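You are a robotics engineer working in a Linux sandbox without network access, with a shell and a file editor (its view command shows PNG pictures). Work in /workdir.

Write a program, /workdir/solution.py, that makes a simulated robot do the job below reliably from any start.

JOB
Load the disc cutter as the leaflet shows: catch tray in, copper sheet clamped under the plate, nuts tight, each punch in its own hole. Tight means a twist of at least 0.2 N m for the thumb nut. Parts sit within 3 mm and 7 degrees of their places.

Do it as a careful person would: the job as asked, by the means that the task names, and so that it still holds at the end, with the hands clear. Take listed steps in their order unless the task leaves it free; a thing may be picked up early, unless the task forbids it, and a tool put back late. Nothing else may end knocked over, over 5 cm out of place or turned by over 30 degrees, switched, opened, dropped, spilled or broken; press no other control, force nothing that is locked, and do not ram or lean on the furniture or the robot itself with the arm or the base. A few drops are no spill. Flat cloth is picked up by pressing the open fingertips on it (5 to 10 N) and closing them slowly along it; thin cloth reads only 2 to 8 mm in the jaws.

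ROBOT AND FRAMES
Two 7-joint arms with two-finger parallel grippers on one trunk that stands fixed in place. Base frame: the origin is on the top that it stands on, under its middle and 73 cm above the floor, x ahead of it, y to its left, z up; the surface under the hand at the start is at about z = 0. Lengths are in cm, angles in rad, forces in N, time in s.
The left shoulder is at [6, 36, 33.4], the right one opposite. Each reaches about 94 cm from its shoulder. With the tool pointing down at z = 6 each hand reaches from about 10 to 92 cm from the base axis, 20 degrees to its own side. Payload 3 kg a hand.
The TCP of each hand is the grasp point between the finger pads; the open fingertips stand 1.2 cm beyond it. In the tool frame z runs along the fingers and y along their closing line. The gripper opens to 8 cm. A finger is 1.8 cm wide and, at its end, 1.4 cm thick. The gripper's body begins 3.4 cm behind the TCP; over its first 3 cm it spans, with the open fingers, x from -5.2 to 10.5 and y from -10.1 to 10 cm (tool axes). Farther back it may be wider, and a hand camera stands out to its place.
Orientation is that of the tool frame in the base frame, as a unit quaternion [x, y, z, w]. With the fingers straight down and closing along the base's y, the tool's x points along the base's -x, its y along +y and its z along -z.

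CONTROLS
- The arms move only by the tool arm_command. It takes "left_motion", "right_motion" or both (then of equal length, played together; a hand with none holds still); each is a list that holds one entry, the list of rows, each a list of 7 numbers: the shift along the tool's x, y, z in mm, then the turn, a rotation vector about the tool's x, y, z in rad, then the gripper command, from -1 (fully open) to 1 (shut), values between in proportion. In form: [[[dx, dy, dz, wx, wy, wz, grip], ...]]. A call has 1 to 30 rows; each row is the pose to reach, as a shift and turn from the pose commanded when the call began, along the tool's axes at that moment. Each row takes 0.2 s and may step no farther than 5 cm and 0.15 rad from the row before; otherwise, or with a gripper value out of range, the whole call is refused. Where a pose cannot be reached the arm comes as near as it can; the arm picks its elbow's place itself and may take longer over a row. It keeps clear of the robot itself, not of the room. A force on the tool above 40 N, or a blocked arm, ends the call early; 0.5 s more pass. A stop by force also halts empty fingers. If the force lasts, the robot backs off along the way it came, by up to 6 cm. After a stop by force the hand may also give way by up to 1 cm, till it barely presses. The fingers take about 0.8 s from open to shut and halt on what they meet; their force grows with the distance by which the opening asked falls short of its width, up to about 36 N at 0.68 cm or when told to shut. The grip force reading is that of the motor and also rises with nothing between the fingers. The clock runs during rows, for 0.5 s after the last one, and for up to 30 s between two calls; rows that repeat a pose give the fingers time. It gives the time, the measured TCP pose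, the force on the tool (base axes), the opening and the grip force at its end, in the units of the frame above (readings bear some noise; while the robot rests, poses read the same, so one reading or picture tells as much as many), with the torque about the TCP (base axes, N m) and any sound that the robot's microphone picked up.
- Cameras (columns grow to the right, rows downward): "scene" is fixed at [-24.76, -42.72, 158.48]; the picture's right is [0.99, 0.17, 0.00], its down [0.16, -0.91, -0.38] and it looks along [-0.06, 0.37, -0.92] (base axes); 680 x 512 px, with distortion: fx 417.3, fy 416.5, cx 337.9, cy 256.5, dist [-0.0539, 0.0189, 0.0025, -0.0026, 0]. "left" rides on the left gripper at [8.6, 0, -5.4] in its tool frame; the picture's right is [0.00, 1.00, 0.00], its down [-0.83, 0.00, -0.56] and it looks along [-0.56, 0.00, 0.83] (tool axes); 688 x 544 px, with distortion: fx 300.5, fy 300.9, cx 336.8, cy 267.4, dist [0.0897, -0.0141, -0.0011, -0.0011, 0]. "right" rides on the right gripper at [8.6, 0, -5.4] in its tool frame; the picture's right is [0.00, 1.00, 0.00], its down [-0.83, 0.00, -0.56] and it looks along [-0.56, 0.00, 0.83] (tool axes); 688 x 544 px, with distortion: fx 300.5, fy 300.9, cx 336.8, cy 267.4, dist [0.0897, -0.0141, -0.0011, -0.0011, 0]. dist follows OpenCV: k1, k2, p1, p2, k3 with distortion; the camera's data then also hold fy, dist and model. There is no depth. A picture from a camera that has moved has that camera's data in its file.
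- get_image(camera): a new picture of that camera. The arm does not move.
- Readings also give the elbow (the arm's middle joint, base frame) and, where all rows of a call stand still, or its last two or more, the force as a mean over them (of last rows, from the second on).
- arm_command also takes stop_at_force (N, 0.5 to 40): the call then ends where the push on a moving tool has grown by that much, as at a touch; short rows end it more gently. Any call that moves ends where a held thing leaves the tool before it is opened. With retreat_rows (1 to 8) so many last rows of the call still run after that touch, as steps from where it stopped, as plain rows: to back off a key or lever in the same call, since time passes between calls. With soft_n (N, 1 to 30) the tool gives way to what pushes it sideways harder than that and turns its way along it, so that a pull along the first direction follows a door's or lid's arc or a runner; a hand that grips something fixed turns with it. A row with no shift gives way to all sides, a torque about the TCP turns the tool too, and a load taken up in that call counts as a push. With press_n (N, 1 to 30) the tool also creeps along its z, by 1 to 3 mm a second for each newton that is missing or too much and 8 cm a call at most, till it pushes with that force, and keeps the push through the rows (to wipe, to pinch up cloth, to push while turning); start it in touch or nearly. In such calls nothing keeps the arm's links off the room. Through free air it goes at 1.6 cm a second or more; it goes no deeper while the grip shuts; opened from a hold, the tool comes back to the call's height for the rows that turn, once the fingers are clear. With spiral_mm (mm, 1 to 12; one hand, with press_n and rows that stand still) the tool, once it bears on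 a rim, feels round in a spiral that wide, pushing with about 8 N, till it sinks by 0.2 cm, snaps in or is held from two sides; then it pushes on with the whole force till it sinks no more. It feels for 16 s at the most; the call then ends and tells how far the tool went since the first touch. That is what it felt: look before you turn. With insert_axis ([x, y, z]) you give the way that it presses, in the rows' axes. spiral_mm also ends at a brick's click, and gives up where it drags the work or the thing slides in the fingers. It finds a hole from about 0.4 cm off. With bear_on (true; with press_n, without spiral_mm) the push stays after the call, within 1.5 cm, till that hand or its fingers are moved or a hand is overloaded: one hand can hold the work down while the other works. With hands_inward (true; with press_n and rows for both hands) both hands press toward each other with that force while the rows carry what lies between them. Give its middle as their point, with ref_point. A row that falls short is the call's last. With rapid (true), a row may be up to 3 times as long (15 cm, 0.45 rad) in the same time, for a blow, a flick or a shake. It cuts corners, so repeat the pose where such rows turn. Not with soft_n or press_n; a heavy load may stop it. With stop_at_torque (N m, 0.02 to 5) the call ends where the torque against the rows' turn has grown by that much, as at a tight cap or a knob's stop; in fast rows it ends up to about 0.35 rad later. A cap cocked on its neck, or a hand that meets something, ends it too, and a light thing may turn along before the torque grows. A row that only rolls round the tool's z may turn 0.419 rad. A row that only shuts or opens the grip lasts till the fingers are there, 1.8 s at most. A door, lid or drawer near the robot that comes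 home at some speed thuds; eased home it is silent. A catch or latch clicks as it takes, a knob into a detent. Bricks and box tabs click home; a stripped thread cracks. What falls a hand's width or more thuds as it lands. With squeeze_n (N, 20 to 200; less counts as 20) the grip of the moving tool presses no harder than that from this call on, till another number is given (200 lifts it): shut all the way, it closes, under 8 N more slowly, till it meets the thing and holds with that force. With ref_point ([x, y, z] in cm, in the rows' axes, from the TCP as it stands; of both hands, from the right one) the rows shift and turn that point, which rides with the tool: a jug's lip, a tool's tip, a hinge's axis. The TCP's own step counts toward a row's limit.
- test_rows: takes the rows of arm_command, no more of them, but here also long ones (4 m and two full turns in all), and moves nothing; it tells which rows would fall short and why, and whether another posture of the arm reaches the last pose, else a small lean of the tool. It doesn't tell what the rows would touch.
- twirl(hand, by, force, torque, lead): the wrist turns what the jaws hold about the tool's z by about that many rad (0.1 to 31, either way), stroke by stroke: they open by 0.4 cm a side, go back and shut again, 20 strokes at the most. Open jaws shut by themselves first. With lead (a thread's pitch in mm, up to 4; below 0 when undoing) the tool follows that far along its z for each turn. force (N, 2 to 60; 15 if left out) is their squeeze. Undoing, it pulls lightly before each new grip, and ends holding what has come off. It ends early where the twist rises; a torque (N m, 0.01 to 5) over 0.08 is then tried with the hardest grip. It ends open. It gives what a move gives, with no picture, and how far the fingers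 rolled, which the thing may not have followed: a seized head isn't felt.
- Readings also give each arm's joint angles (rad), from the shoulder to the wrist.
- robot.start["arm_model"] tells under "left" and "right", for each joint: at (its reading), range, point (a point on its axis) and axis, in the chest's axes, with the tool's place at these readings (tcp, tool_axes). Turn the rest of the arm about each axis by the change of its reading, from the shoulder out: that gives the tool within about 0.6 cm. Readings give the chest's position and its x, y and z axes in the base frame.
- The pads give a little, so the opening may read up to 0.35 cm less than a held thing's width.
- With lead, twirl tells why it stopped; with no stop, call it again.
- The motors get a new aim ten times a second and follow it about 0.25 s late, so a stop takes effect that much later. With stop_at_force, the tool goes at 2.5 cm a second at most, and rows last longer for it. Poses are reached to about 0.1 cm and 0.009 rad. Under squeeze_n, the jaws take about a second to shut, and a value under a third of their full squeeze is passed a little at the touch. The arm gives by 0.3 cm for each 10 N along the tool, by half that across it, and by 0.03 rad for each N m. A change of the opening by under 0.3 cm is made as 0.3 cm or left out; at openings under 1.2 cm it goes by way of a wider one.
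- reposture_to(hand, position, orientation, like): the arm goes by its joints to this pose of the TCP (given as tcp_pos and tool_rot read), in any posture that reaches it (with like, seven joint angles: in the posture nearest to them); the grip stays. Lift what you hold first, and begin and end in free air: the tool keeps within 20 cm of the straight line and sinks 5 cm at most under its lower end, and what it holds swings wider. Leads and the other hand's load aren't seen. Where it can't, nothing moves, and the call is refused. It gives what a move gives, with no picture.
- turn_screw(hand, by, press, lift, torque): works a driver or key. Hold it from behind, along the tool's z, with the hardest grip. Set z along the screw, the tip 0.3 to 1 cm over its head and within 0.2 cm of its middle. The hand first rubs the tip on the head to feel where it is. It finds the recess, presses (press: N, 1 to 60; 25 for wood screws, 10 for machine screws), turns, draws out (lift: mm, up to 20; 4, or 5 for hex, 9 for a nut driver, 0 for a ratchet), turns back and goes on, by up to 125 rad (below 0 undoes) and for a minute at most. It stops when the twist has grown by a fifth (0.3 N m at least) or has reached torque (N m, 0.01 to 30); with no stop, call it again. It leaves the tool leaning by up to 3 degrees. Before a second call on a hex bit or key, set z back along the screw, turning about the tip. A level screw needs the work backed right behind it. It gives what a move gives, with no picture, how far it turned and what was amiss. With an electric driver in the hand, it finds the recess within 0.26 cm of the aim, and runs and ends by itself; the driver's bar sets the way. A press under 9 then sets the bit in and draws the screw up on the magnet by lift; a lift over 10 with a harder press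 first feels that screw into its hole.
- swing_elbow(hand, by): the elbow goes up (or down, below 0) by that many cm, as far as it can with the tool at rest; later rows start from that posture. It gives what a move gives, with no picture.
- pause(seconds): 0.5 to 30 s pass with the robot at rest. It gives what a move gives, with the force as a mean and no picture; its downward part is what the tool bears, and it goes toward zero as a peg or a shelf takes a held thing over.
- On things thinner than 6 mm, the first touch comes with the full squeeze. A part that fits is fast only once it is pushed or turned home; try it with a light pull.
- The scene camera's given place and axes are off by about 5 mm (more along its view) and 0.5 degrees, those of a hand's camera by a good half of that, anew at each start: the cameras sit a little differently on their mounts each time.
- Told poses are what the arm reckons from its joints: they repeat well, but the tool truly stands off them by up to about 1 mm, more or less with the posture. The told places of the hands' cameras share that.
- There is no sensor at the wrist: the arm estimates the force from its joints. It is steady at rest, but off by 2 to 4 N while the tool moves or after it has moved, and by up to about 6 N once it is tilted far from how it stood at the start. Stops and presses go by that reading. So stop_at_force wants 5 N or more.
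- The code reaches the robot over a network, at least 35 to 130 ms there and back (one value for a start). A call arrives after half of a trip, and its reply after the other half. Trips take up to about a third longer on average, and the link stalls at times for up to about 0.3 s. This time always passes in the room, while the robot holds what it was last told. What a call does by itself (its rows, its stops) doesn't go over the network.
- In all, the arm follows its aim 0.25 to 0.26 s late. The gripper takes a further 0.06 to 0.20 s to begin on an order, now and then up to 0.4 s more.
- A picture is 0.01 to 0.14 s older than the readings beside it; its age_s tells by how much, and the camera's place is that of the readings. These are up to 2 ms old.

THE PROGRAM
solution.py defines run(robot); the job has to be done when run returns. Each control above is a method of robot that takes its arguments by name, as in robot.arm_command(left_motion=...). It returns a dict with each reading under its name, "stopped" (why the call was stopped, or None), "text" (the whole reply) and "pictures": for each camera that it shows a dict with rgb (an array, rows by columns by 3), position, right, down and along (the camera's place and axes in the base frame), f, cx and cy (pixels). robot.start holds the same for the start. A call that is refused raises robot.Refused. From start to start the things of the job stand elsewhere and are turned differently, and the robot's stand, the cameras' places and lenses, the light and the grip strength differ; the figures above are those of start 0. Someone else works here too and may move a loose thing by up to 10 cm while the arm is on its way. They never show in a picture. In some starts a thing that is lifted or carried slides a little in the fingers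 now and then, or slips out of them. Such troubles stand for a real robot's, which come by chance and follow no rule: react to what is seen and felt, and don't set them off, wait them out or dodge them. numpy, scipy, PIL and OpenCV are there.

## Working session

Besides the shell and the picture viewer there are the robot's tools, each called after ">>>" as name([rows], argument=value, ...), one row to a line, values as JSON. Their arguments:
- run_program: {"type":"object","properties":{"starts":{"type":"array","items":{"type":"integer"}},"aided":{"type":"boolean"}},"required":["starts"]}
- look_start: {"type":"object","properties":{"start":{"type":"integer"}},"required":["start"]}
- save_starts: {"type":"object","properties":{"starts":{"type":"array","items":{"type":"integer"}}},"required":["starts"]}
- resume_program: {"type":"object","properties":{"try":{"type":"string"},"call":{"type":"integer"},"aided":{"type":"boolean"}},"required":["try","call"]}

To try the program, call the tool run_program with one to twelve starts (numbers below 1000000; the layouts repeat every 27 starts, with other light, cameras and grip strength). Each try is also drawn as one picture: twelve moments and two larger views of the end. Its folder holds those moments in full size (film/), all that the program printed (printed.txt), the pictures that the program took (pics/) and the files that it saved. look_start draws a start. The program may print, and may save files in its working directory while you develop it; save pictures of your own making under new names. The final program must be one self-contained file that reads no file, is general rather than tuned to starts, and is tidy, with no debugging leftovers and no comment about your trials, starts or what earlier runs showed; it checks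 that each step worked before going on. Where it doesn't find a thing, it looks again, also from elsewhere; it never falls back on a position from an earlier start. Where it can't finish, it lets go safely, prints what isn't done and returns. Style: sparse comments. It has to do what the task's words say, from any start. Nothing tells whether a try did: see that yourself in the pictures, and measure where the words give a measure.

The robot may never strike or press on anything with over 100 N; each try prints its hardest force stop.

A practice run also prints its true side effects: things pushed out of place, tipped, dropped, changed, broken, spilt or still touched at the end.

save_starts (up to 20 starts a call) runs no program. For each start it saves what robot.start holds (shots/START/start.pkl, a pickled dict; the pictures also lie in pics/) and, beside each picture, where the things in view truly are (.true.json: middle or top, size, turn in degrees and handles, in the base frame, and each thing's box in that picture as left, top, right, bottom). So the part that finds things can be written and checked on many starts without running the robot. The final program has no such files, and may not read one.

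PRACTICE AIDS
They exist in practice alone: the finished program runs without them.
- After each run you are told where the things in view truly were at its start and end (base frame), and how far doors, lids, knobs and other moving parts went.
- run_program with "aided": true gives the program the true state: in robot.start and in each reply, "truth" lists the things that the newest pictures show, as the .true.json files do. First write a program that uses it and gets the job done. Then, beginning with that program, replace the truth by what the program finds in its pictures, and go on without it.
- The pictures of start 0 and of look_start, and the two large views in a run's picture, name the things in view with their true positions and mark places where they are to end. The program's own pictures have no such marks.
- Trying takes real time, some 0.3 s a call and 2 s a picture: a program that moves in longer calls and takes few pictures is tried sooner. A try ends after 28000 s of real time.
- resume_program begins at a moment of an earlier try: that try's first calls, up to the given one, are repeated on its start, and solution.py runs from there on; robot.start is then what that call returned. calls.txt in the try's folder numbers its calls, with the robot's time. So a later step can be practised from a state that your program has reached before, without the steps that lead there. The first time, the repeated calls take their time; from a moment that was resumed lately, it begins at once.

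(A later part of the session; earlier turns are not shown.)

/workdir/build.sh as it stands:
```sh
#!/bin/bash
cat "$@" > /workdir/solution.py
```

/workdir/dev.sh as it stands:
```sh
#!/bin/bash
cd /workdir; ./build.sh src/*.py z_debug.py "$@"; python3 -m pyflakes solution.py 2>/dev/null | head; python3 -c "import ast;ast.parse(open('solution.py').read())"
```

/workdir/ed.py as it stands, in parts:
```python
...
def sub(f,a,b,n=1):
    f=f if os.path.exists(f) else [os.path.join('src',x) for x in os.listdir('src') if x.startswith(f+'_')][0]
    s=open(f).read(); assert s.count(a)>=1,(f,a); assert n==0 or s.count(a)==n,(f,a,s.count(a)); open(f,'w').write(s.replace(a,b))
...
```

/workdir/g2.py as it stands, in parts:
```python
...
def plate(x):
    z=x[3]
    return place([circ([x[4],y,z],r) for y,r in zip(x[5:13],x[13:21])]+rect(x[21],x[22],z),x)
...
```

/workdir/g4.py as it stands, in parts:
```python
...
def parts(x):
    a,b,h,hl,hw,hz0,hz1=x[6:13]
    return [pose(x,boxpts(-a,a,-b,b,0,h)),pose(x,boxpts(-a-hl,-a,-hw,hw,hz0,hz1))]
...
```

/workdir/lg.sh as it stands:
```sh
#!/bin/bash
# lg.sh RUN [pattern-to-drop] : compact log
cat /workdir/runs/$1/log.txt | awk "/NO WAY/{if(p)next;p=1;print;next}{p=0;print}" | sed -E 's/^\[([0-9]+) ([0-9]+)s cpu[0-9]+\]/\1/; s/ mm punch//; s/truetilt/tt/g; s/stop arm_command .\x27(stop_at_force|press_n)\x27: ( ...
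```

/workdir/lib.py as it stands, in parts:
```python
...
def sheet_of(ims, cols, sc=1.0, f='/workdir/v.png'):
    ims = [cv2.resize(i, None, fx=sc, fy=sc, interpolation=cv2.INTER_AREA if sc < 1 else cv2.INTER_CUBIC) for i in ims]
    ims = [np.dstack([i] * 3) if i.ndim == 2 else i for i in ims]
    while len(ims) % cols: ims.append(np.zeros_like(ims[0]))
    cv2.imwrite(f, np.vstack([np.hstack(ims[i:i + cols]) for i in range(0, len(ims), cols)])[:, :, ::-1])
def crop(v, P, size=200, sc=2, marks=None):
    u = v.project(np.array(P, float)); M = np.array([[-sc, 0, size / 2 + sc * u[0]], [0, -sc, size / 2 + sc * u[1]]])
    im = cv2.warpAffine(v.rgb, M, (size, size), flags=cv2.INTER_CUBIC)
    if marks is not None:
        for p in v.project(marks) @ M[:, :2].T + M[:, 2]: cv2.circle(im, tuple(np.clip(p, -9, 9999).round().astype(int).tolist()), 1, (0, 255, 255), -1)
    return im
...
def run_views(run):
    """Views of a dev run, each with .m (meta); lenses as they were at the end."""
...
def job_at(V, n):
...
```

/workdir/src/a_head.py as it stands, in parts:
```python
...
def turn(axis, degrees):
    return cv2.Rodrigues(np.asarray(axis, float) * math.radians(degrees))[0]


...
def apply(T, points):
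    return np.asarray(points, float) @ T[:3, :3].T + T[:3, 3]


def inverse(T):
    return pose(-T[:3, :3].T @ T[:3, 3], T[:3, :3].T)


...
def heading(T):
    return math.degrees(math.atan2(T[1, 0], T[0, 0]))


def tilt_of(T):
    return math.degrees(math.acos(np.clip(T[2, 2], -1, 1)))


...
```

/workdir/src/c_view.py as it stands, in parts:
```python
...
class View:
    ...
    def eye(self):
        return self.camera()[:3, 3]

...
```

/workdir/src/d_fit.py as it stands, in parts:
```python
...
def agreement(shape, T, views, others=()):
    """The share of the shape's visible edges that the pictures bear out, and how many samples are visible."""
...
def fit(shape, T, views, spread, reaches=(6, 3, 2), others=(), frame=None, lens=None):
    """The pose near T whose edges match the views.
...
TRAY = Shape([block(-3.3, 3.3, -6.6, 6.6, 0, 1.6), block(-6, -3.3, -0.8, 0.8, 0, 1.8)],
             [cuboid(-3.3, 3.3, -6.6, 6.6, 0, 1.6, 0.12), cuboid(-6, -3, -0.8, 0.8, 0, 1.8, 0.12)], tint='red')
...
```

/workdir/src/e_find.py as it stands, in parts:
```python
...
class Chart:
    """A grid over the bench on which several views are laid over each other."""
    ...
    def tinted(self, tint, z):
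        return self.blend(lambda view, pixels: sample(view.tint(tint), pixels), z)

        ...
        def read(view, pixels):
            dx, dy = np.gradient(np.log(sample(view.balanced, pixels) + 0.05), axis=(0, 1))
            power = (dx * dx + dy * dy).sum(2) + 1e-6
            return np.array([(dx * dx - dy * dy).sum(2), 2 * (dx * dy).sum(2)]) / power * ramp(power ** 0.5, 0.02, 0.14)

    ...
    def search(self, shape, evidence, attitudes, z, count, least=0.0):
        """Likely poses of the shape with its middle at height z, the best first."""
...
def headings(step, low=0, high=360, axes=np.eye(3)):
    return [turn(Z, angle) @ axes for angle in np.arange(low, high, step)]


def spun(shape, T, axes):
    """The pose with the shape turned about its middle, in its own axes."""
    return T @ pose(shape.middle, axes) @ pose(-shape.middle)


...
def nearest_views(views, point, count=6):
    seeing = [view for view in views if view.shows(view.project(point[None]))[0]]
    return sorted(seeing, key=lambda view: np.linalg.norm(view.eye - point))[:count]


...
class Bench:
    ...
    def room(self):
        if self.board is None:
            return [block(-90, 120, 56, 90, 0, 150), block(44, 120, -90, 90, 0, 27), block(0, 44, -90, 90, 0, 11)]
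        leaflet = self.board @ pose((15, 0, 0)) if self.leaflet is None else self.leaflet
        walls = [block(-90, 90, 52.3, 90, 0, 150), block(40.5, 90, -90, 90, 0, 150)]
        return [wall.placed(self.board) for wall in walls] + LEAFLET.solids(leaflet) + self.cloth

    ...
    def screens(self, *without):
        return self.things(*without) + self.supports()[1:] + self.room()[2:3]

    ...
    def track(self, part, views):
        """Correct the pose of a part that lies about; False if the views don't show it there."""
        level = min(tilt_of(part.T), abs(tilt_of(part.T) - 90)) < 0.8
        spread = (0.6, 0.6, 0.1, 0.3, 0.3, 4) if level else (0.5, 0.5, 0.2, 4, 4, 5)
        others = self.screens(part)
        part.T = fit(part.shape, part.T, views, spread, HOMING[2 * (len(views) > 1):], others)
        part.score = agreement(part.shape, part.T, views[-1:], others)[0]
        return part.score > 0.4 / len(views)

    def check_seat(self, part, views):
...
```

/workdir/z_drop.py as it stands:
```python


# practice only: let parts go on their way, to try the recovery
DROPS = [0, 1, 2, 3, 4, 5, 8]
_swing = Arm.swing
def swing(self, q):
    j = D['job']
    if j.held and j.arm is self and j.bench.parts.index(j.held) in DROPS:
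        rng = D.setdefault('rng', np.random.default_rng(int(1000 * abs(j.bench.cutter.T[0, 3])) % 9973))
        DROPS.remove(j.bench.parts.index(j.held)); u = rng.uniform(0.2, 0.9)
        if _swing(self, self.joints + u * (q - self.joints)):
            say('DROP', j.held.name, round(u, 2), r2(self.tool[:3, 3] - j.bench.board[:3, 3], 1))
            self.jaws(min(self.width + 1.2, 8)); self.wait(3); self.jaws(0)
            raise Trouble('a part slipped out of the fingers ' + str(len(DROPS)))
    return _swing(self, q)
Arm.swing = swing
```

View /workdir/v.png

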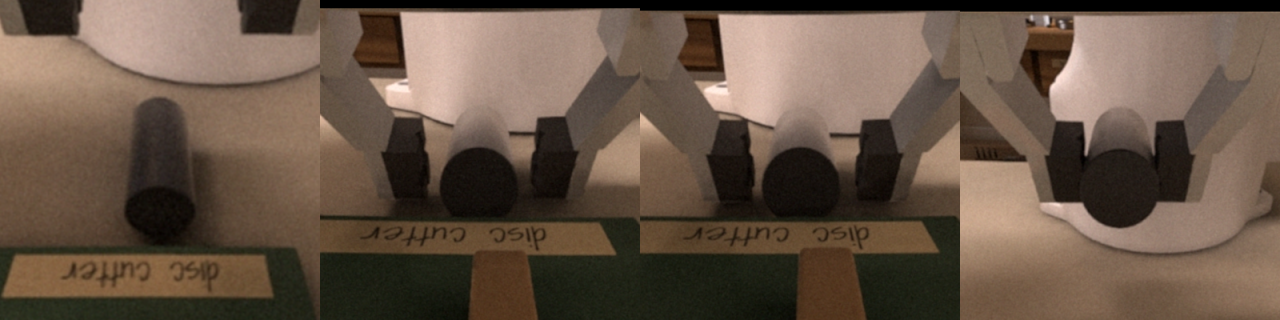

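```bash
cd /workdir && cat > t.py <<'EOF'
from ed import *
sub('e',"        return part.score > 0.4 / len(views)\n","        return part.score > ((0.3, 0.1) if part.size else (0.4, 0.2))[len(views) - 1]\n")
EOF
PYTHONPATH=. python3 t.py; cat ed.py; ./dev.sh z_drop.py
```

```text
import os; os.chdir('/workdir')
def sub(f,a,b,n=1):
    f=f if os.path.exists(f) else [os.path.join('src',x) for x in os.listdir('src') if x.startswith(f+'_')][0]
    s=open(f).read(); assert s.count(a)>=1,(f,a); assert n==0 or s.count(a)==n,(f,a,s.count(a)); open(f,'w').write(s.replace(a,b))
def between(f,a,b,new):
    f=f if os.path.exists(f) else [os.path.join('src',x) for x in os.listdir('src') if x.startswith(f+'_')][0]
    s=open(f).read(); assert s.count(a)==1,(f,a,s.count(a)); i=s.index(a); k=s.index(b,i+1) if b else len(s); open(f,'w').write(s[:i]+new+s[k:])
```

>>> run_program(starts=[122,123,124,125], aided=true)

```text
start 122: the program ran to its end; ended at 1242 s after 754 calls; force stops 0; side effects: none; picture: runs/033_start122/film.png
truly, at the start (base frame, cm): catch tray middle [21.3, 0.1, 1.5], turned 81.0 degrees; copper sheet middle [29.0, 29.1, 2.2], turned -90.0 degrees; guide plate middle [44.1, 9.1, 2.3], turned -90.0 degrees; ten millimetre punch middle [43.6, 29.1, 3.5], turned -90.0 degrees; twelve millimetre punch middle [43.6, -6.3, 3.5], turned -90.0 degrees; fourteen millimetre punch middle [14.5, -9.6, 2.6], turned -70.0 degrees; sixteen millimetre punch middle [53.5, 36.4, 2.6], turned -26.0 degrees; nineteen millimetre punch middle [50.3, -5.6, 0.9], turned -89.0 degrees; twenty-two millimetre punch middle [35.8, 42.0, 2.6], turned -5.0 degrees; thumb nut middle [25.2, 13.8, 1.7], turned 173.0 degrees; thumb nut middle [18.0, 20.7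, 0.8], turned -49.0 degrees; leaflet middle [63.0, 11.8, 13.3], turned -89.0 degrees; disc cutter base middle [33.6, 9.1, 4.5], turned -90.0 degrees; green work board middle [35.6, 9.1, 1.2], turned -90.0 degrees
truly, at the end (base frame, cm): catch tray middle [39.3, -1.3, 4.1], turned 76.0 degrees; copper sheet middle [29.0, 29.1, 2.2], turned -90.0 degrees; guide plate middle [44.1, 9.1, 2.3], turned -90.0 degrees; ten millimetre punch middle [43.6, 29.1, 3.5], turned -90.0 degrees; twelve millimetre punch middle [43.6, -6.3, 3.5], turned -90.0 degrees; fourteen millimetre punch middle [14.5, -9.6, 2.6], turned -70.0 degrees; sixteen millimetre punch middle [53.5, 36.4, 2.6], turned -26.0 degrees; nineteen millimetre punch middle [50.3, -5.6, 0.9], turned -89.0 degrees; twenty-two millimetre punch middle [35.8, 42.0, 2.6], turned -5.0 degrees; thumb nut middle [32.6, 5.3, 5.9], turned 142.0 degrees; thumb nut middle [18.0, 20.7, 0.8], turned -49.0 degrees
Trouble: a part slipped out of the fingers 6.
Trouble: a part slipped out of the fingers 5.
Trouble: the catch tray was not found.
Trouble: the catch tray was not found.
Trouble: the catch tray was not found.
Trouble: the catch tray was not found.
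Trouble: the catch tray was not found.
Not done: catch tray not in place, copper sheet not in place, guide plate not in place, thumb nut not in place, thumb nut not in place, 10 mm punch not in place, 12 mm punch not in place, 14 mm punch not in place, 16 mm punch not in place, 19 mm punch not in place, 22 mm punch not in place, nuts not felt to be tight.
754 calls 228 pictures 1242.1 s, cpu 223

start 123: the program ran to its end; ended at 941 s after 540 calls; force stops 0; side effects: none; picture: runs/033_start123/film.png
truly, at the start (base frame, cm): catch tray middle [30.3, -16.4, 1.8], turned -90.0 degrees; copper sheet middle [29.0, 24.1, 2.2], turned -90.0 degrees; guide plate middle [43.4, 7.0, 2.3], turned 92.0 degrees; ten millimetre punch middle [43.6, 24.1, 3.5], turned -90.0 degrees; twelve millimetre punch middle [43.6, -11.3, 3.5], turned -90.0 degrees; fourteen millimetre punch middle [21.0, -15.8, 0.7], turned -89.0 degrees; nineteen millimetre punch middle [39.9, -8.8, 3.5], turned 111.0 degrees; twenty-two millimetre punch middle [16.0, 6.3, 2.6], turned -133.0 degrees; thumb nut middle [26.4, 9.9, 1.7], turned -99.0 degrees; leaflet middle [60.6, 2.2, 13.3], turned -88.0 degrees; disc cutter base middle [33.6, 4.1, 4.5], turned -90.0 degrees; green work board middle [35.6, 4.1, 1.2], turned -90.0 degrees
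truly, at the end (base frame, cm): catch tray middle [31.7, -11.5, 4.0], turned -91.0 degrees; copper sheet middle [29.0, 24.1, 2.2], turned -90.0 degrees; guide plate middle [43.4, 7.0, 2.3], turned 92.0 degrees; ten millimetre punch middle [43.6, 24.1, 3.5], turned -90.0 degrees; twelve millimetre punch middle [43.6, -11.3, 3.5], turned -90.0 degrees; fourteen millimetre punch middle [21.0, -15.8, 0.7], turned -89.0 degrees; sixteen millimetre punch middle [18.9, 15.6, 2.6], turned -80.0 degrees; nineteen millimetre punch middle [39.9, -8.8, 3.5], turned 111.0 degrees; twenty-two millimetre punch middle [16.0, 6.3, 2.6], turned -133.0 degrees; thumb nut middle [19.1, 5.9, 0.8], turned -98.0 degrees; thumb nut middle [19.9, 27.4, 0.8], turned -90.0 degrees
Trouble: the fingers did not get around the thumb nut.
Trouble: a part slipped out of the fingers 6.
Trouble: a part slipped out of the fingers 5.
Trouble: the catch tray was not found.
Trouble: the catch tray was not found.
Trouble: the catch tray was not found.
Trouble: the catch tray was not found.
Trouble: the catch tray was not found.
Not done: catch tray not in place, copper sheet not in place, guide plate not in place, thumb nut not in place, thumb nut not in place, 10 mm punch not in place, 12 mm punch not in place, 14 mm punch not in place, 16 mm punch not in place, 19 mm punch not in place, 22 mm punch not in place, nuts not felt to be tight.
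540 calls 149 pictures 941.0 s, cpu 197

start 124: the program ran to its end; ended at 1140 s after 717 calls; force stops 0; side effects: none; picture: runs/033_start124/film.png
truly, at the start (base frame, cm): catch tray middle [29.5, -15.6, 1.8], turned -170.0 degrees; copper sheet middle [29.0, 24.1, 2.2], turned -90.0 degrees; guide plate middle [44.1, 4.1, 2.3], turned -90.0 degrees; ten millimetre punch middle [43.6, 24.1, 3.5], turned -90.0 degrees; twelve millimetre punch middle [43.6, -11.3, 3.5], turned -90.0 degrees; fourteen millimetre punch middle [46.5, -8.1, 3.5], turned -98.0 degrees; sixteen millimetre punch middle [47.5, 21.2, 3.5], turned -116.0 degrees; nineteen millimetre punch middle [14.8, 4.9, 2.6], turned 65.0 degrees; twenty-two millimetre punch middle [42.2, 40.3, 2.6], turned 141.0 degrees; thumb nut middle [19.2, 15.5, 0.8], turned 57.0 degrees; thumb nut middle [24.0, 3.3, 1.7], turned -78.0 degrees; leaflet middle [62.4, -0.2, 13.3], turned -91.0 degrees; blue cloth middle [45.1, -41.8, 1.6], its own corners [[49.8, -51.9, 0.5], [44.6, -42.2, 0.1], [36.0, -30.8, 0.1], [51.8, -43.8, 0.1]], 26% lying open
truly, at the end (base frame, cm): catch tray middle [32.2, 4.0, 2.2], turned -90.0 degrees; copper sheet middle [33.7, 4.2, 5.2], turned -90.0 degrees; guide plate middle [41.2, 3.7, 2.2], turned -90.0 degrees; ten millimetre punch middle [43.6, 24.1, 3.5], turned -90.0 degrees; twelve millimetre punch middle [43.6, -11.3, 3.5], turned -90.0 degrees; fourteen millimetre punch middle [46.5, -8.1, 3.5], turned -98.0 degrees; sixteen millimetre punch middle [47.5, 21.2, 3.5], turned -116.0 degrees; nineteen millimetre punch middle [14.8, 4.9, 2.6], turned 65.0 degrees; twenty-two millimetre punch middle [42.2, 40.3, 2.6], turned 141.0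 degrees; thumb nut middle [19.2, 15.5, 0.8], turned 57.0 degrees; thumb nut middle [16.1, -8.8, 0.8], turned -42.0 degrees
Trouble: a part slipped out of the fingers 6.
Trouble: a part slipped out of the fingers 5.
Trouble: a part slipped out of the fingers 4.
Trouble: the jaws did not shut properly on the copper sheet.
Trouble: a part slipped out of the fingers 3.
Trouble: the guide plate cannot be taken.
Trouble: the guide plate cannot be taken.
Trouble: the guide plate cannot be taken.
Trouble: the guide plate cannot be taken.
Trouble: the guide plate cannot be taken.
Not done: guide plate not in place, thumb nut not in place, thumb nut not in place, 10 mm punch not in place, 12 mm punch not in place, 14 mm punch not in place, 16 mm punch not in place, 19 mm punch not in place, 22 mm punch not in place, nuts not felt to be tight.
717 calls 182 pictures 1140.1 s, cpu 240

start 125: the program ran to its end; ended at 871 s after 509 calls; force stops 0; side effects: none; picture: runs/033_start125/film.png
truly, at the start (base frame, cm): catch tray middle [31.3, -15.8, 1.8], turned 8.0 degrees; copper sheet middle [29.0, 29.1, 2.2], turned -90.0 degrees; guide plate middle [44.1, 9.1, 2.3], turned -90.0 degrees; ten millimetre punch middle [43.6, 29.1, 3.5], turned -90.0 degrees; twelve millimetre punch middle [43.6, -6.3, 3.5], turned -90.0 degrees; fourteen millimetre punch middle [24.4, -3.4, 3.5], turned 179.0 degrees; sixteen millimetre punch middle [51.8, 36.6, 2.6], turned 163.0 degrees; nineteen millimetre punch middle [37.4, -6.9, 3.5], turned 105.0 degrees; twenty-two millimetre punch middle [50.2, -9.5, 1.1], turned 90.0 degrees; thumb nut middle [9.3, 17.9, 0.8], turned -165.0 degrees; thumb nut middle [47.3, 39.9, 0.8], turned -41.0 degrees; leaflet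 middle [63.1, 5.6, 13.3], turned -90.0 degrees; blue cloth middle [45.1, -36.8, 1.6], its own corners [[49.8, -46.9, 0.5], [44.6, -37.2, 0.1], [36.0, -25.8, 0.1], [51.8, -38.8, 0.1]], 26% lying open; disc cutter base middle [33.6, 9.1, 4.5], turned -90.0 degrees; green work board middle [35.6, 9.1, 1.2], turned -90.0 degrees
truly, at the end (base frame, cm): catch tray middle [31.5, -8.4, 4.6], turned 9.0 degrees; copper sheet middle [29.0, 29.1, 2.2], turned -90.0 degrees; guide plate middle [44.1, 9.1, 2.3], turned -90.0 degrees; ten millimetre punch middle [43.6, 29.1, 3.5], turned -90.0 degrees; twelve millimetre punch middle [43.6, -6.3, 3.5], turned -90.0 degrees; fourteen millimetre punch middle [24.4, -3.4, 3.5], turned 179.0 degrees; sixteen millimetre punch middle [51.8, 36.6, 2.6], turned 163.0 degrees; nineteen millimetre punch middle [37.4, -6.9, 3.5], turned 105.0 degrees; twenty-two millimetre punch middle [50.2, -9.5, 1.1], turned 90.0 degrees; thumb nut middle [9.3, 17.9, 0.8], turned -165.0 degrees; thumb nut middle [47.3, 39.9, 0.8], turned -41.0 degrees
Trouble: a part slipped out of the fingers 6.
Trouble: the catch tray was not found.
Trouble: the catch tray was not found.
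Trouble: the catch tray was not found.
Trouble: the catch tray was not found.
Trouble: the catch tray was not found.
Not done: catch tray not in place, copper sheet not in place, guide plate not in place, thumb nut not in place, thumb nut not in place, 10 mm punch not in place, 12 mm punch not in place, 14 mm punch not in place, 16 mm punch not in place, 19 mm punch not in place, 22 mm punch not in place, nuts not felt to be tight.
509 calls 155 pictures 871.4 s, cpu 167
```

```bash
cd /workdir; for s in 122 123 124 125; do echo == $s; W=150 ./lg.sh 033_start$s | grep -E "TROUBLE|MOVE|DROP|stop " | head -22; done; cat > t.py <<'EOF'
exec(open('lib.py').read())
ims=[]
for s,name in ((122,'tray'),(123,'tray'),(125,'tray'),(124,'plate')):
    V=run_views(f'033_start{s}')
    ns=list(V.meta)[-30:]
    c=[t for n in ns for t in V.meta[n]['truth'] if name in t['name']][-1]; print(s,c)
    P=np.array(c['centre'])
    vs=nearest_views([V[n] for n in ns[-24:]],P,8)
    ims+=[crop(v,P,320,1.0*np.linalg.norm(v.eye-P)/20) for v in vs[:8:2]]
sheet_of(ims,4,1)
EOF
python3 t.py
```

```text
== 122
81 MOVE nut right aside[-0.5,-19.5,1.0] cost 0.0+0.1+0.5 pick yaw 153 lean -0  place yaw 90 lean -0 grip [0.0,0.0,1.42]
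97 DROP nut 0.46 [-1.1,-3.8,13.8]
100 TROUBLE a part slipped out of the fingers 6
177 MOVE tray right final cost 0.3+0.2+2.8 pick yaw -9 lean -6  place yaw -180 lean 0 grip [-4.85,0.0,1.42]
196 DROP tray 0.88 [5.2,-8.2,18.1]
199 TROUBLE a part slipped out of the fingers 5
308 TROUBLE the tray was not found
415 TROUBLE the tray was not found
521 TROUBLE the tray was not found
646 TROUBLE the tray was not found
752 TROUBLE the tray was not found
== 123
63 MOVE nut left aside[-20.0,-12.0,0.0] cost 0.0+1.0+0.6 pick yaw -10 lean -0  place yaw 180 lean -0 grip [0.0,0.0,1.42]
70   stop 8 | row 14 (left hand): touch | tcp [-7.24,5.62,3.69] F [2.5,1.0,2.7] w 4.18 q [0.9,0.8]
70 TROUBLE the fingers did not get around the nut
134 MOVE nut left aside[-20.0,-12.0,0.0] cost 0.0+1.6+0.6 pick yaw -180 lean -0  place yaw 180 lean -0 grip [0.0,0.0,1.42]
148 DROP nut 0.62 [-14.1,-6.6,8.1]
151 TROUBLE a part slipped out of the fingers 6
203 MOVE tray left final cost 0.0+0.2+0.3 pick yaw 0 lean -0  place yaw -0 lean -0 grip [-4.85,0.0,1.42]
221 DROP tray 0.78 [-5.7,-15.4,16.0]
224 TROUBLE a part slipped out of the fingers 5
281 TROUBLE the tray was not found
336 TROUBLE the tray was not found
392 TROUBLE the tray was not found
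457 TROUBLE the tray was not found
538 TROUBLE the tray was not found
== 124
55 MOVE nut left aside[-18.5,-13.5,0.1] cost 0.0+0.1+0.6 pick yaw -163 lean 0  place yaw -120 lean 0 grip [0.0,0.0,1.42]
70 DROP nut 0.9 [-17.4,-12.3,8.6]
73 TROUBLE a part slipped out of the fingers 6
126 MOVE tray left final cost 0.0+0.1+0.3 pick yaw -79 lean -0  place yaw 0 lean -0 grip [-4.85,0.0,1.42]
145 DROP tray 0.72 [-9.6,-5.1,15.0]
148 TROUBLE a part slipped out of the fingers 5
206 MOVE tray left final cost 0.0+0.2+0.3 pick yaw -15 lean -5  place yaw 0 lean -0 grip [-4.85,0.0,1.42]
240 MOVE sheet right final cost 0.0+0.6+1.2 pick yaw 90 lean -0  place yaw 90 lean -0 grip [0.0,0.0,0.32]
259 DROP sheet 0.25 [-3.0,15.6,10.6]
262 TROUBLE a part slipped out of the fingers 4
321 MOVE sheet right final cost 1.0+3.0+1.2 pick yaw 52 lean 9  place yaw 90 lean -0 grip [0.0,0.0,0.67]
336 TROUBLE the jaws did not shut properly on the sheet
395 MOVE sheet left final cost 0.8+3.3+1.2 pick yaw -136 lean 6  place yaw -90 lean 0 grip [0.0,-4.0,0.32]
430 MOVE plate left final cost 0.1+0.0+2.6 pick yaw -90 lean 0  place yaw -90 lean 0 grip [0.0,0.0,1.45]
445 DROP plate 0.58 [4.2,-0.4,12.5]
448 TROUBLE a part slipped out of the fingers 3
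507 TROUBLE the plate cannot be taken
557 TROUBLE the plate cannot be taken
607 TROUBLE the plate cannot be taken
657 TROUBLE the plate cannot be taken
715 TROUBLE the plate cannot be taken
== 125
55 MOVE tray right final cost 0.8+1.3+0.3 pick yaw 98 lean -17  place yaw 0 lean -15 grip [-4.85,0.0,1.61]
74 DROP tray 0.39 [-1.2,-21.3,13.4]
77 TROUBLE a part slipped out of the fingers 6
171 TROUBLE the tray was not found
252 TROUBLE the tray was not found
339 TROUBLE the tray was not found
420 TROUBLE the tray was not found
507 TROUBLE the tray was not found
122 {'name': 'catch tray', 'centre': [39.3, -1.3, 4.1], 'size': [13.2, 9.3, 1.8], 'yaw': 76.0, 'tilt': 31, 'foot_top_z': [0.4, 7.8]}
123 {'name': 'catch tray', 'centre': [31.7, -11.5, 4.0], 'size': [13.2, 9.3, 1.8], 'yaw': -91.0, 'tilt': 20, 'foot_top_z': [0.9, 7.1]}
125 {'name': 'catch tray', 'centre': [31.5, -8.4, 4.6], 'size': [13.2, 9.3, 1.8], 'yaw': 9.0, 'tilt': 26, 'foot_top_z': [0.9, 8.2]}
124 {'name': 'guide plate', 'centre': [41.2, 3.7, 2.2], 'size': [20.0, 4.2, 1.2], 'yaw': -90.0, 'tilt': 160, 'foot_top_z': [0.9, 3.5]}
```

View /workdir/v.png

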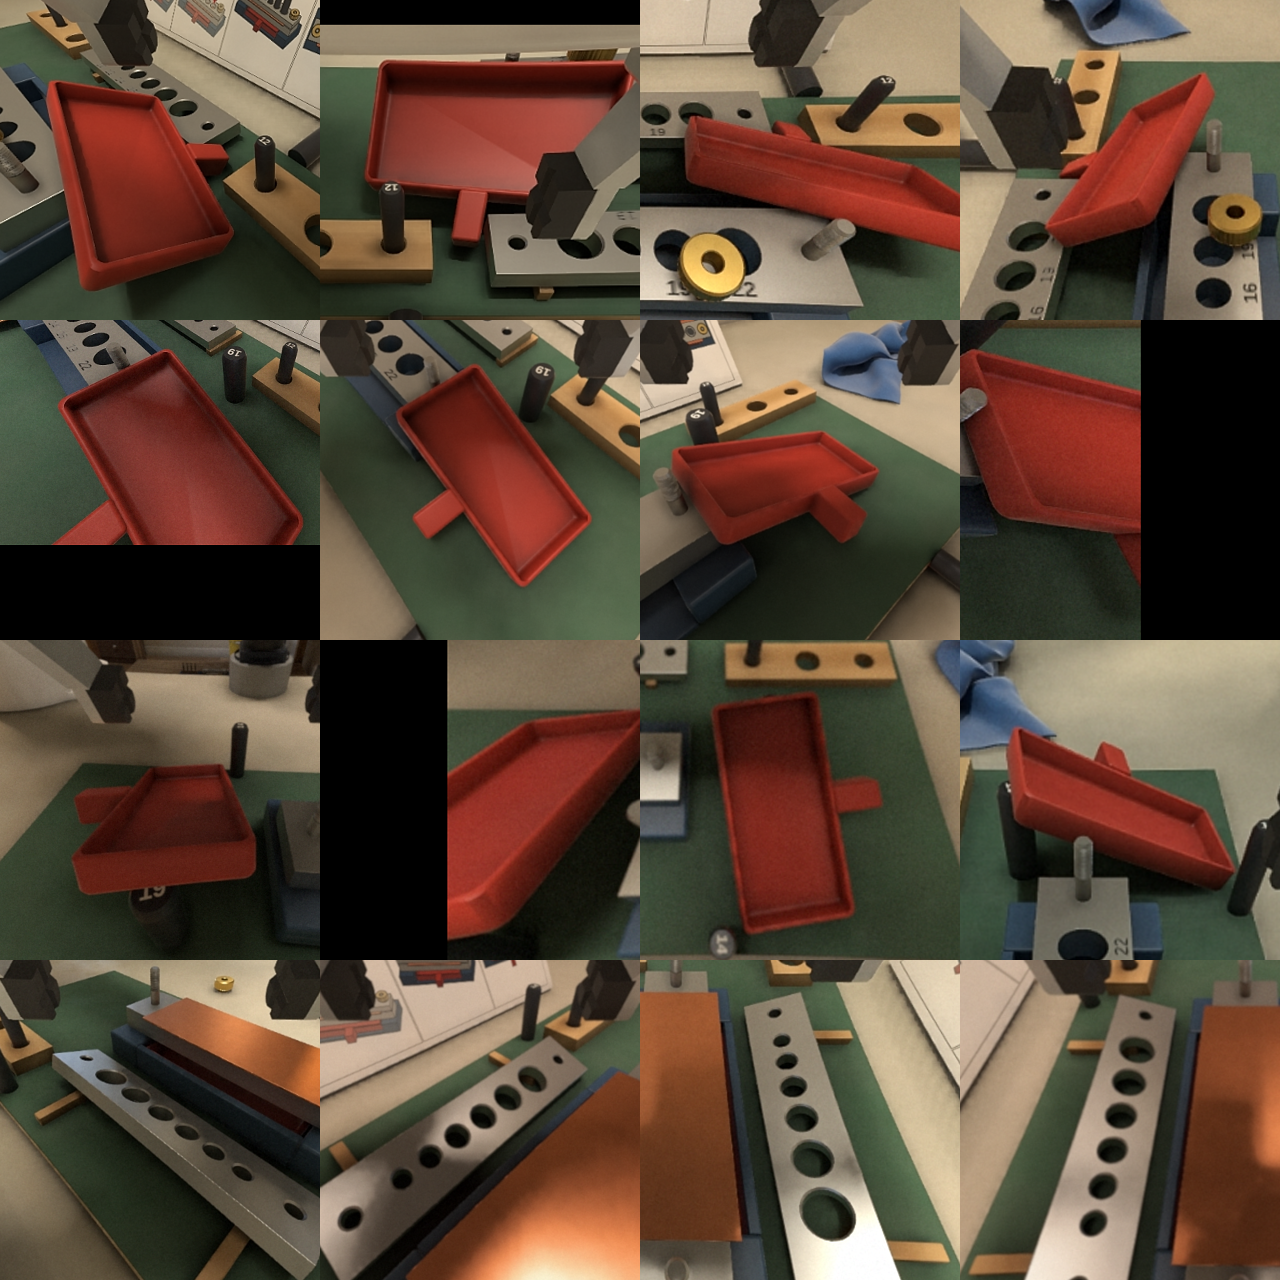

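```bash
cd /workdir && for f in runs/0[23]*/log.txt; do grep -qE "slipped out of the fingers$|no longer" $f && { echo "== $f"; grep -E -B3 "slipped out of the fingers$|no longer" $f | grep -E "MOVE|left the|sight|TROUBLE .*no longer" | sed -E 's/ cpu[0-9]+//; s/ERR.*//' | cut -c1-230; }; done 2>/dev/null | head -90
```

```text
== runs/024_start1/log.txt
[127 194s]   stop arm_command {'stop_at_force': 18} | row 5 (right hand): the held thing left the tool | tcp [-4.66, 20.0, 4.28] F [-0.2, -1.2, -0.7] w 4.12 []
== runs/024_start13/log.txt
[300 863s]   stop arm_command {'stop_at_force': 18} | row 8 (right hand): the held thing left the tool | tcp [4.57, -27.45, 8.47] F [-0.3, 2.6, -2.2] w 0.0 []
[384 999s]   stop arm_command {'stop_at_force': 18} | row 14 (left hand): the held thing left the tool | tcp [5.46, 35.3, 10.49] F [0.1, 0.5, -0.2] w 0.0 []
== runs/024_start7/log.txt
[371 972s]   sight 14 mm punch at[-12.5, -6.0, 3.9] tilt 0 s0.38 
[378 984s] TROUBLE the 14 mm punch is no longer in the fingers
== runs/030_start109/log.txt
[838 1848s]   sight 22 mm punch at[-13.8, 23.9, 8.2] tilt 89 s0.23 
[840 1852s]   stop reposture_to {} | stopped (right hand): the held thing left the tool | tcp [-15.11, 7.59, 23.26] F [-0.6, -2.5, -0.3] w 0.0 f 19.7 ['heard: thud']
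== runs/030_start112/log.txt
[77 146s]   sight catch tray at[0.4, -19.5, 8.9] tilt 0 s0.56 
[78 147s]   stop reposture_to {} | stopped (left hand): the held thing left the tool | tcp [-0.8, -22.94, 15.67] F [-0.6, -1.0, 2.2] w 0.0 f 25.3 ['heard: thud']
[292 489s]   stop arm_command {'stop_at_force': 18} | row 8 (right hand): the held thing left the tool | tcp [3.88, 26.66, 5.82] F [-0.8, 0.8, -0.4] w 0.0 f 27.3 []
== runs/030_start114/log.txt
[148 248s]   sight copper sheet at[-4.5, 20.0, 9.3] tilt 0 s0.92 
[150 251s]   stop reposture_to {} | stopped (right hand): the held thing left the tool | tcp [-1.66, 12.59, 11.35] F [1.3, -0.7, 1.5] w 3.81 f 0.0 []
[272 457s]   stop arm_command {'stop_at_force': 18} | row 6 (left hand): the held thing left the tool | tcp [9.66, 0.06, 6.12] F [0.9, 0.5, -2.0] w 1.09 f 0.0 []
[391 654s]   sight thumb nut at[-13.2, -6.7, 7.8] tilt 0 s0.83 
[393 657s]   stop reposture_to {} | stopped (right hand): the held thing left the tool | tcp [-3.22, -7.6, 13.65] F [-0.1, -0.7, -0.1] w 0.0 f 27.4 ['heard: thud']
== runs/032_start109/log.txt
[74 125s]   sight 19 mm punch at[-7.1, -4.6, 10.5] tilt 0 s0.78 
[75 126s]   stop reposture_to {} | stopped (right hand): the held thing left the tool | tcp [-9.56, -4.01, 11.0] F [1.4, 0.9, -1.4] w 0.0 q [0.7, -1.0] []
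[251 412s]   stop arm_command {'stop_at_force': 18} | row 9 (right hand): the held thing left the tool | tcp [10.54, -0.02, 7.29] F [-1.4, -0.6, -3.1] w 1.8 q [0.6, -0.5] []
```

```bash
cd /workdir; sed -n 60,80p runs/032_start109/calls.txt | cut -c1-200
```

```text
60 100.8 s arm_command
61 100.9 s get_image
62 109.9 s reposture_to
63 110.0 s test_rows
64 111.8 s arm_command
65 112.7 s arm_command
66 112.8 s get_image
67 116.7 s arm_command
68 117.5 s arm_command
69 117.6 s get_image
70 118.7 s arm_command
71 120.1 s arm_command
72 124.0 s arm_command
73 124.8 s arm_command
74 124.9 s get_image
75 126.3 s reposture_to
76 127.8 s arm_command
77 130.8 s arm_command
78 133.5 s reposture_to
79 135.2 s arm_command
80 136.0 s arm_command
```

```bash
cd /workdir
cat > t.py <<'EOF'
exec(open('lib.py').read())
for s in (122,123,125):
    V=run_views(f'033_start{s}')
    ns=list(V.meta); j=job_at(V,ns[-1]); b=j.bench
    tags=[n for n in ns if V.meta[n]['tag']=='view_from'][-26:]
    views=[V[n] for n in tags[:14]]
    c=[t for n in tags for t in V.meta[n]['truth'] if 'tray' in t['name']][-1]
    chart=Chart(b.board,views,b.trunk+b.room()[2:3]); others=b.screens(b.tray)
    print(s,c['centre'],c['yaw'],c['tilt'])
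    for z in (1.7,3,4.5,6):
        t=time.time()
        ev=chart.tinted('red',z)
        for T in chart.search(TRAY,ev,headings(5),z,1,0.08):
            out=[]
            for ax in [np.eye(3)]+[turn(a,k) for a in (X,Y) for k in (25,-25)]:
                T0=spun(TRAY,T,ax); vs=nearest_views(views,apply(T,TRAY.middle),8)
                T1=fit(TRAY,T0,vs,(2,2,2,20,20,15),(24,16,9,5,3),others)
                out.append(f'{agreement(TRAY,T1,vs,others)[0]:.2f}/{np.linalg.norm(apply(T1,TRAY.middle)-c["centre"]):.1f}/{tilt_of(T1):.0f}')
            print('  z',z,f'{ev.max():.2f}',apply(T,TRAY.middle).round(1),round(heading(T)-90),*out,f'{time.time()-t:.1f}s')
V=run_views('033_start124'); ns=list(V.meta); j=job_at(V,ns[-1]); b=j.bench
print(W if 0 else '', (inverse(b.cutter.T)@b.plate.T).round(2) if b.plate.T is not None else None)
EOF
python3 t.py; W=200 ./lg.sh 033_start124 | awk '$1==507' | head -4
```

```text
122 [39.3, -1.3, 4.1] 76.0 31
  z 1.7 0.99 [40.6 -2.6  1.6] 75 0.44/0.5/34 0.79/0.1/31 0.79/0.1/31 0.41/0.7/11 0.79/0.1/31 1.3s
  z 3 0.99 [39.9 -1.9  2.9] 75 0.79/0.1/31 0.79/0.1/31 0.79/0.1/31 0.40/0.6/13 0.79/0.1/31 1.2s
  z 4.5 0.99 [39.6 -1.4  4.4] 80 0.79/0.1/31 0.79/0.1/31 0.79/0.1/31 0.79/0.1/31 0.79/0.1/31 1.2s
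  z 6 0.99 [39.1 -0.9  5.9] 80 0.79/0.1/31 0.23/0.7/12 0.79/0.1/31 0.26/0.3/12 0.80/0.1/31 1.3s
123 [31.7, -11.5, 4.0] -91.0 20
  z 1.7 1.00 [ 32.  -12.4   1.7] -95 0.77/0.1/20 0.77/0.1/20 0.77/0.1/20 0.77/0.1/20 0.77/0.1/20 1.3s
  z 3 1.00 [ 31.8 -11.6   3. ] -95 0.77/0.1/20 0.77/0.1/20 0.77/0.1/20 0.77/0.1/20 0.77/0.1/20 1.2s
  z 4.5 1.00 [ 31.5 -11.4   4.5] -95 0.77/0.1/20 0.77/0.1/20 0.77/0.1/20 0.77/0.1/20 0.77/0.1/20 1.3s
  z 6 1.00 [ 31.  -10.9   6. ] -100 0.77/0.1/20 0.77/0.1/20 0.18/1.0/13 0.77/0.1/20 0.77/0.1/20 1.3s
125 [31.5, -8.4, 4.6] 9.0 26
  z 1.7 0.99 [31.4 -7.9  1.6] -190 0.60/2.7/25 0.60/2.7/25 0.31/2.6/13 0.33/2.4/20 0.60/2.7/25 1.3s
  z 3 0.99 [31.9 -9.9  2.9] -10 0.75/0.1/25 0.49/0.5/21 0.76/0.1/25 0.77/0.2/25 0.76/0.2/25 1.0s
  z 4.5 0.99 [32.4 -8.6  4.4] -10 0.76/0.1/25 0.35/0.9/15 0.76/0.1/25 0.77/0.2/25 0.78/0.1/25 1.1s
  z 6 0.99 [32.4 -7.6  5.9] -15 0.76/0.1/25 0.43/0.6/18 0.76/0.1/25 0.76/0.1/25 0.78/0.1/25 1.1s
 [[ 0.93 -0.01 -0.36  7.8 ]
 [ 0.01  1.    0.   -0.38]
 [ 0.36 -0.    0.93  1.63]
 [ 0.    0.    0.    1.  ]]
507 SURVEY cutter base at[0.0,0.0,4.5] tilt 0 s0.00 ERR[0.03,-0.0,-0.1] tt 0 dyaw -0.0 leaflet [19.2,-4.1]
507     plate at[7.6,-0.4,2.3] tilt 19 s0.78 ERR[0.0,0.0,-0.02] tt 160 dyaw 0.4
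507     nut at[-14.4,11.4,0.9] tilt 0 s0.84 ERR[-0.01,0.02,-0.05] tt 0
507     nut at[-17.5,-12.8,0.9] tilt 0 s0.81 ERR[0.0,0.06,-0.06] tt 0
```

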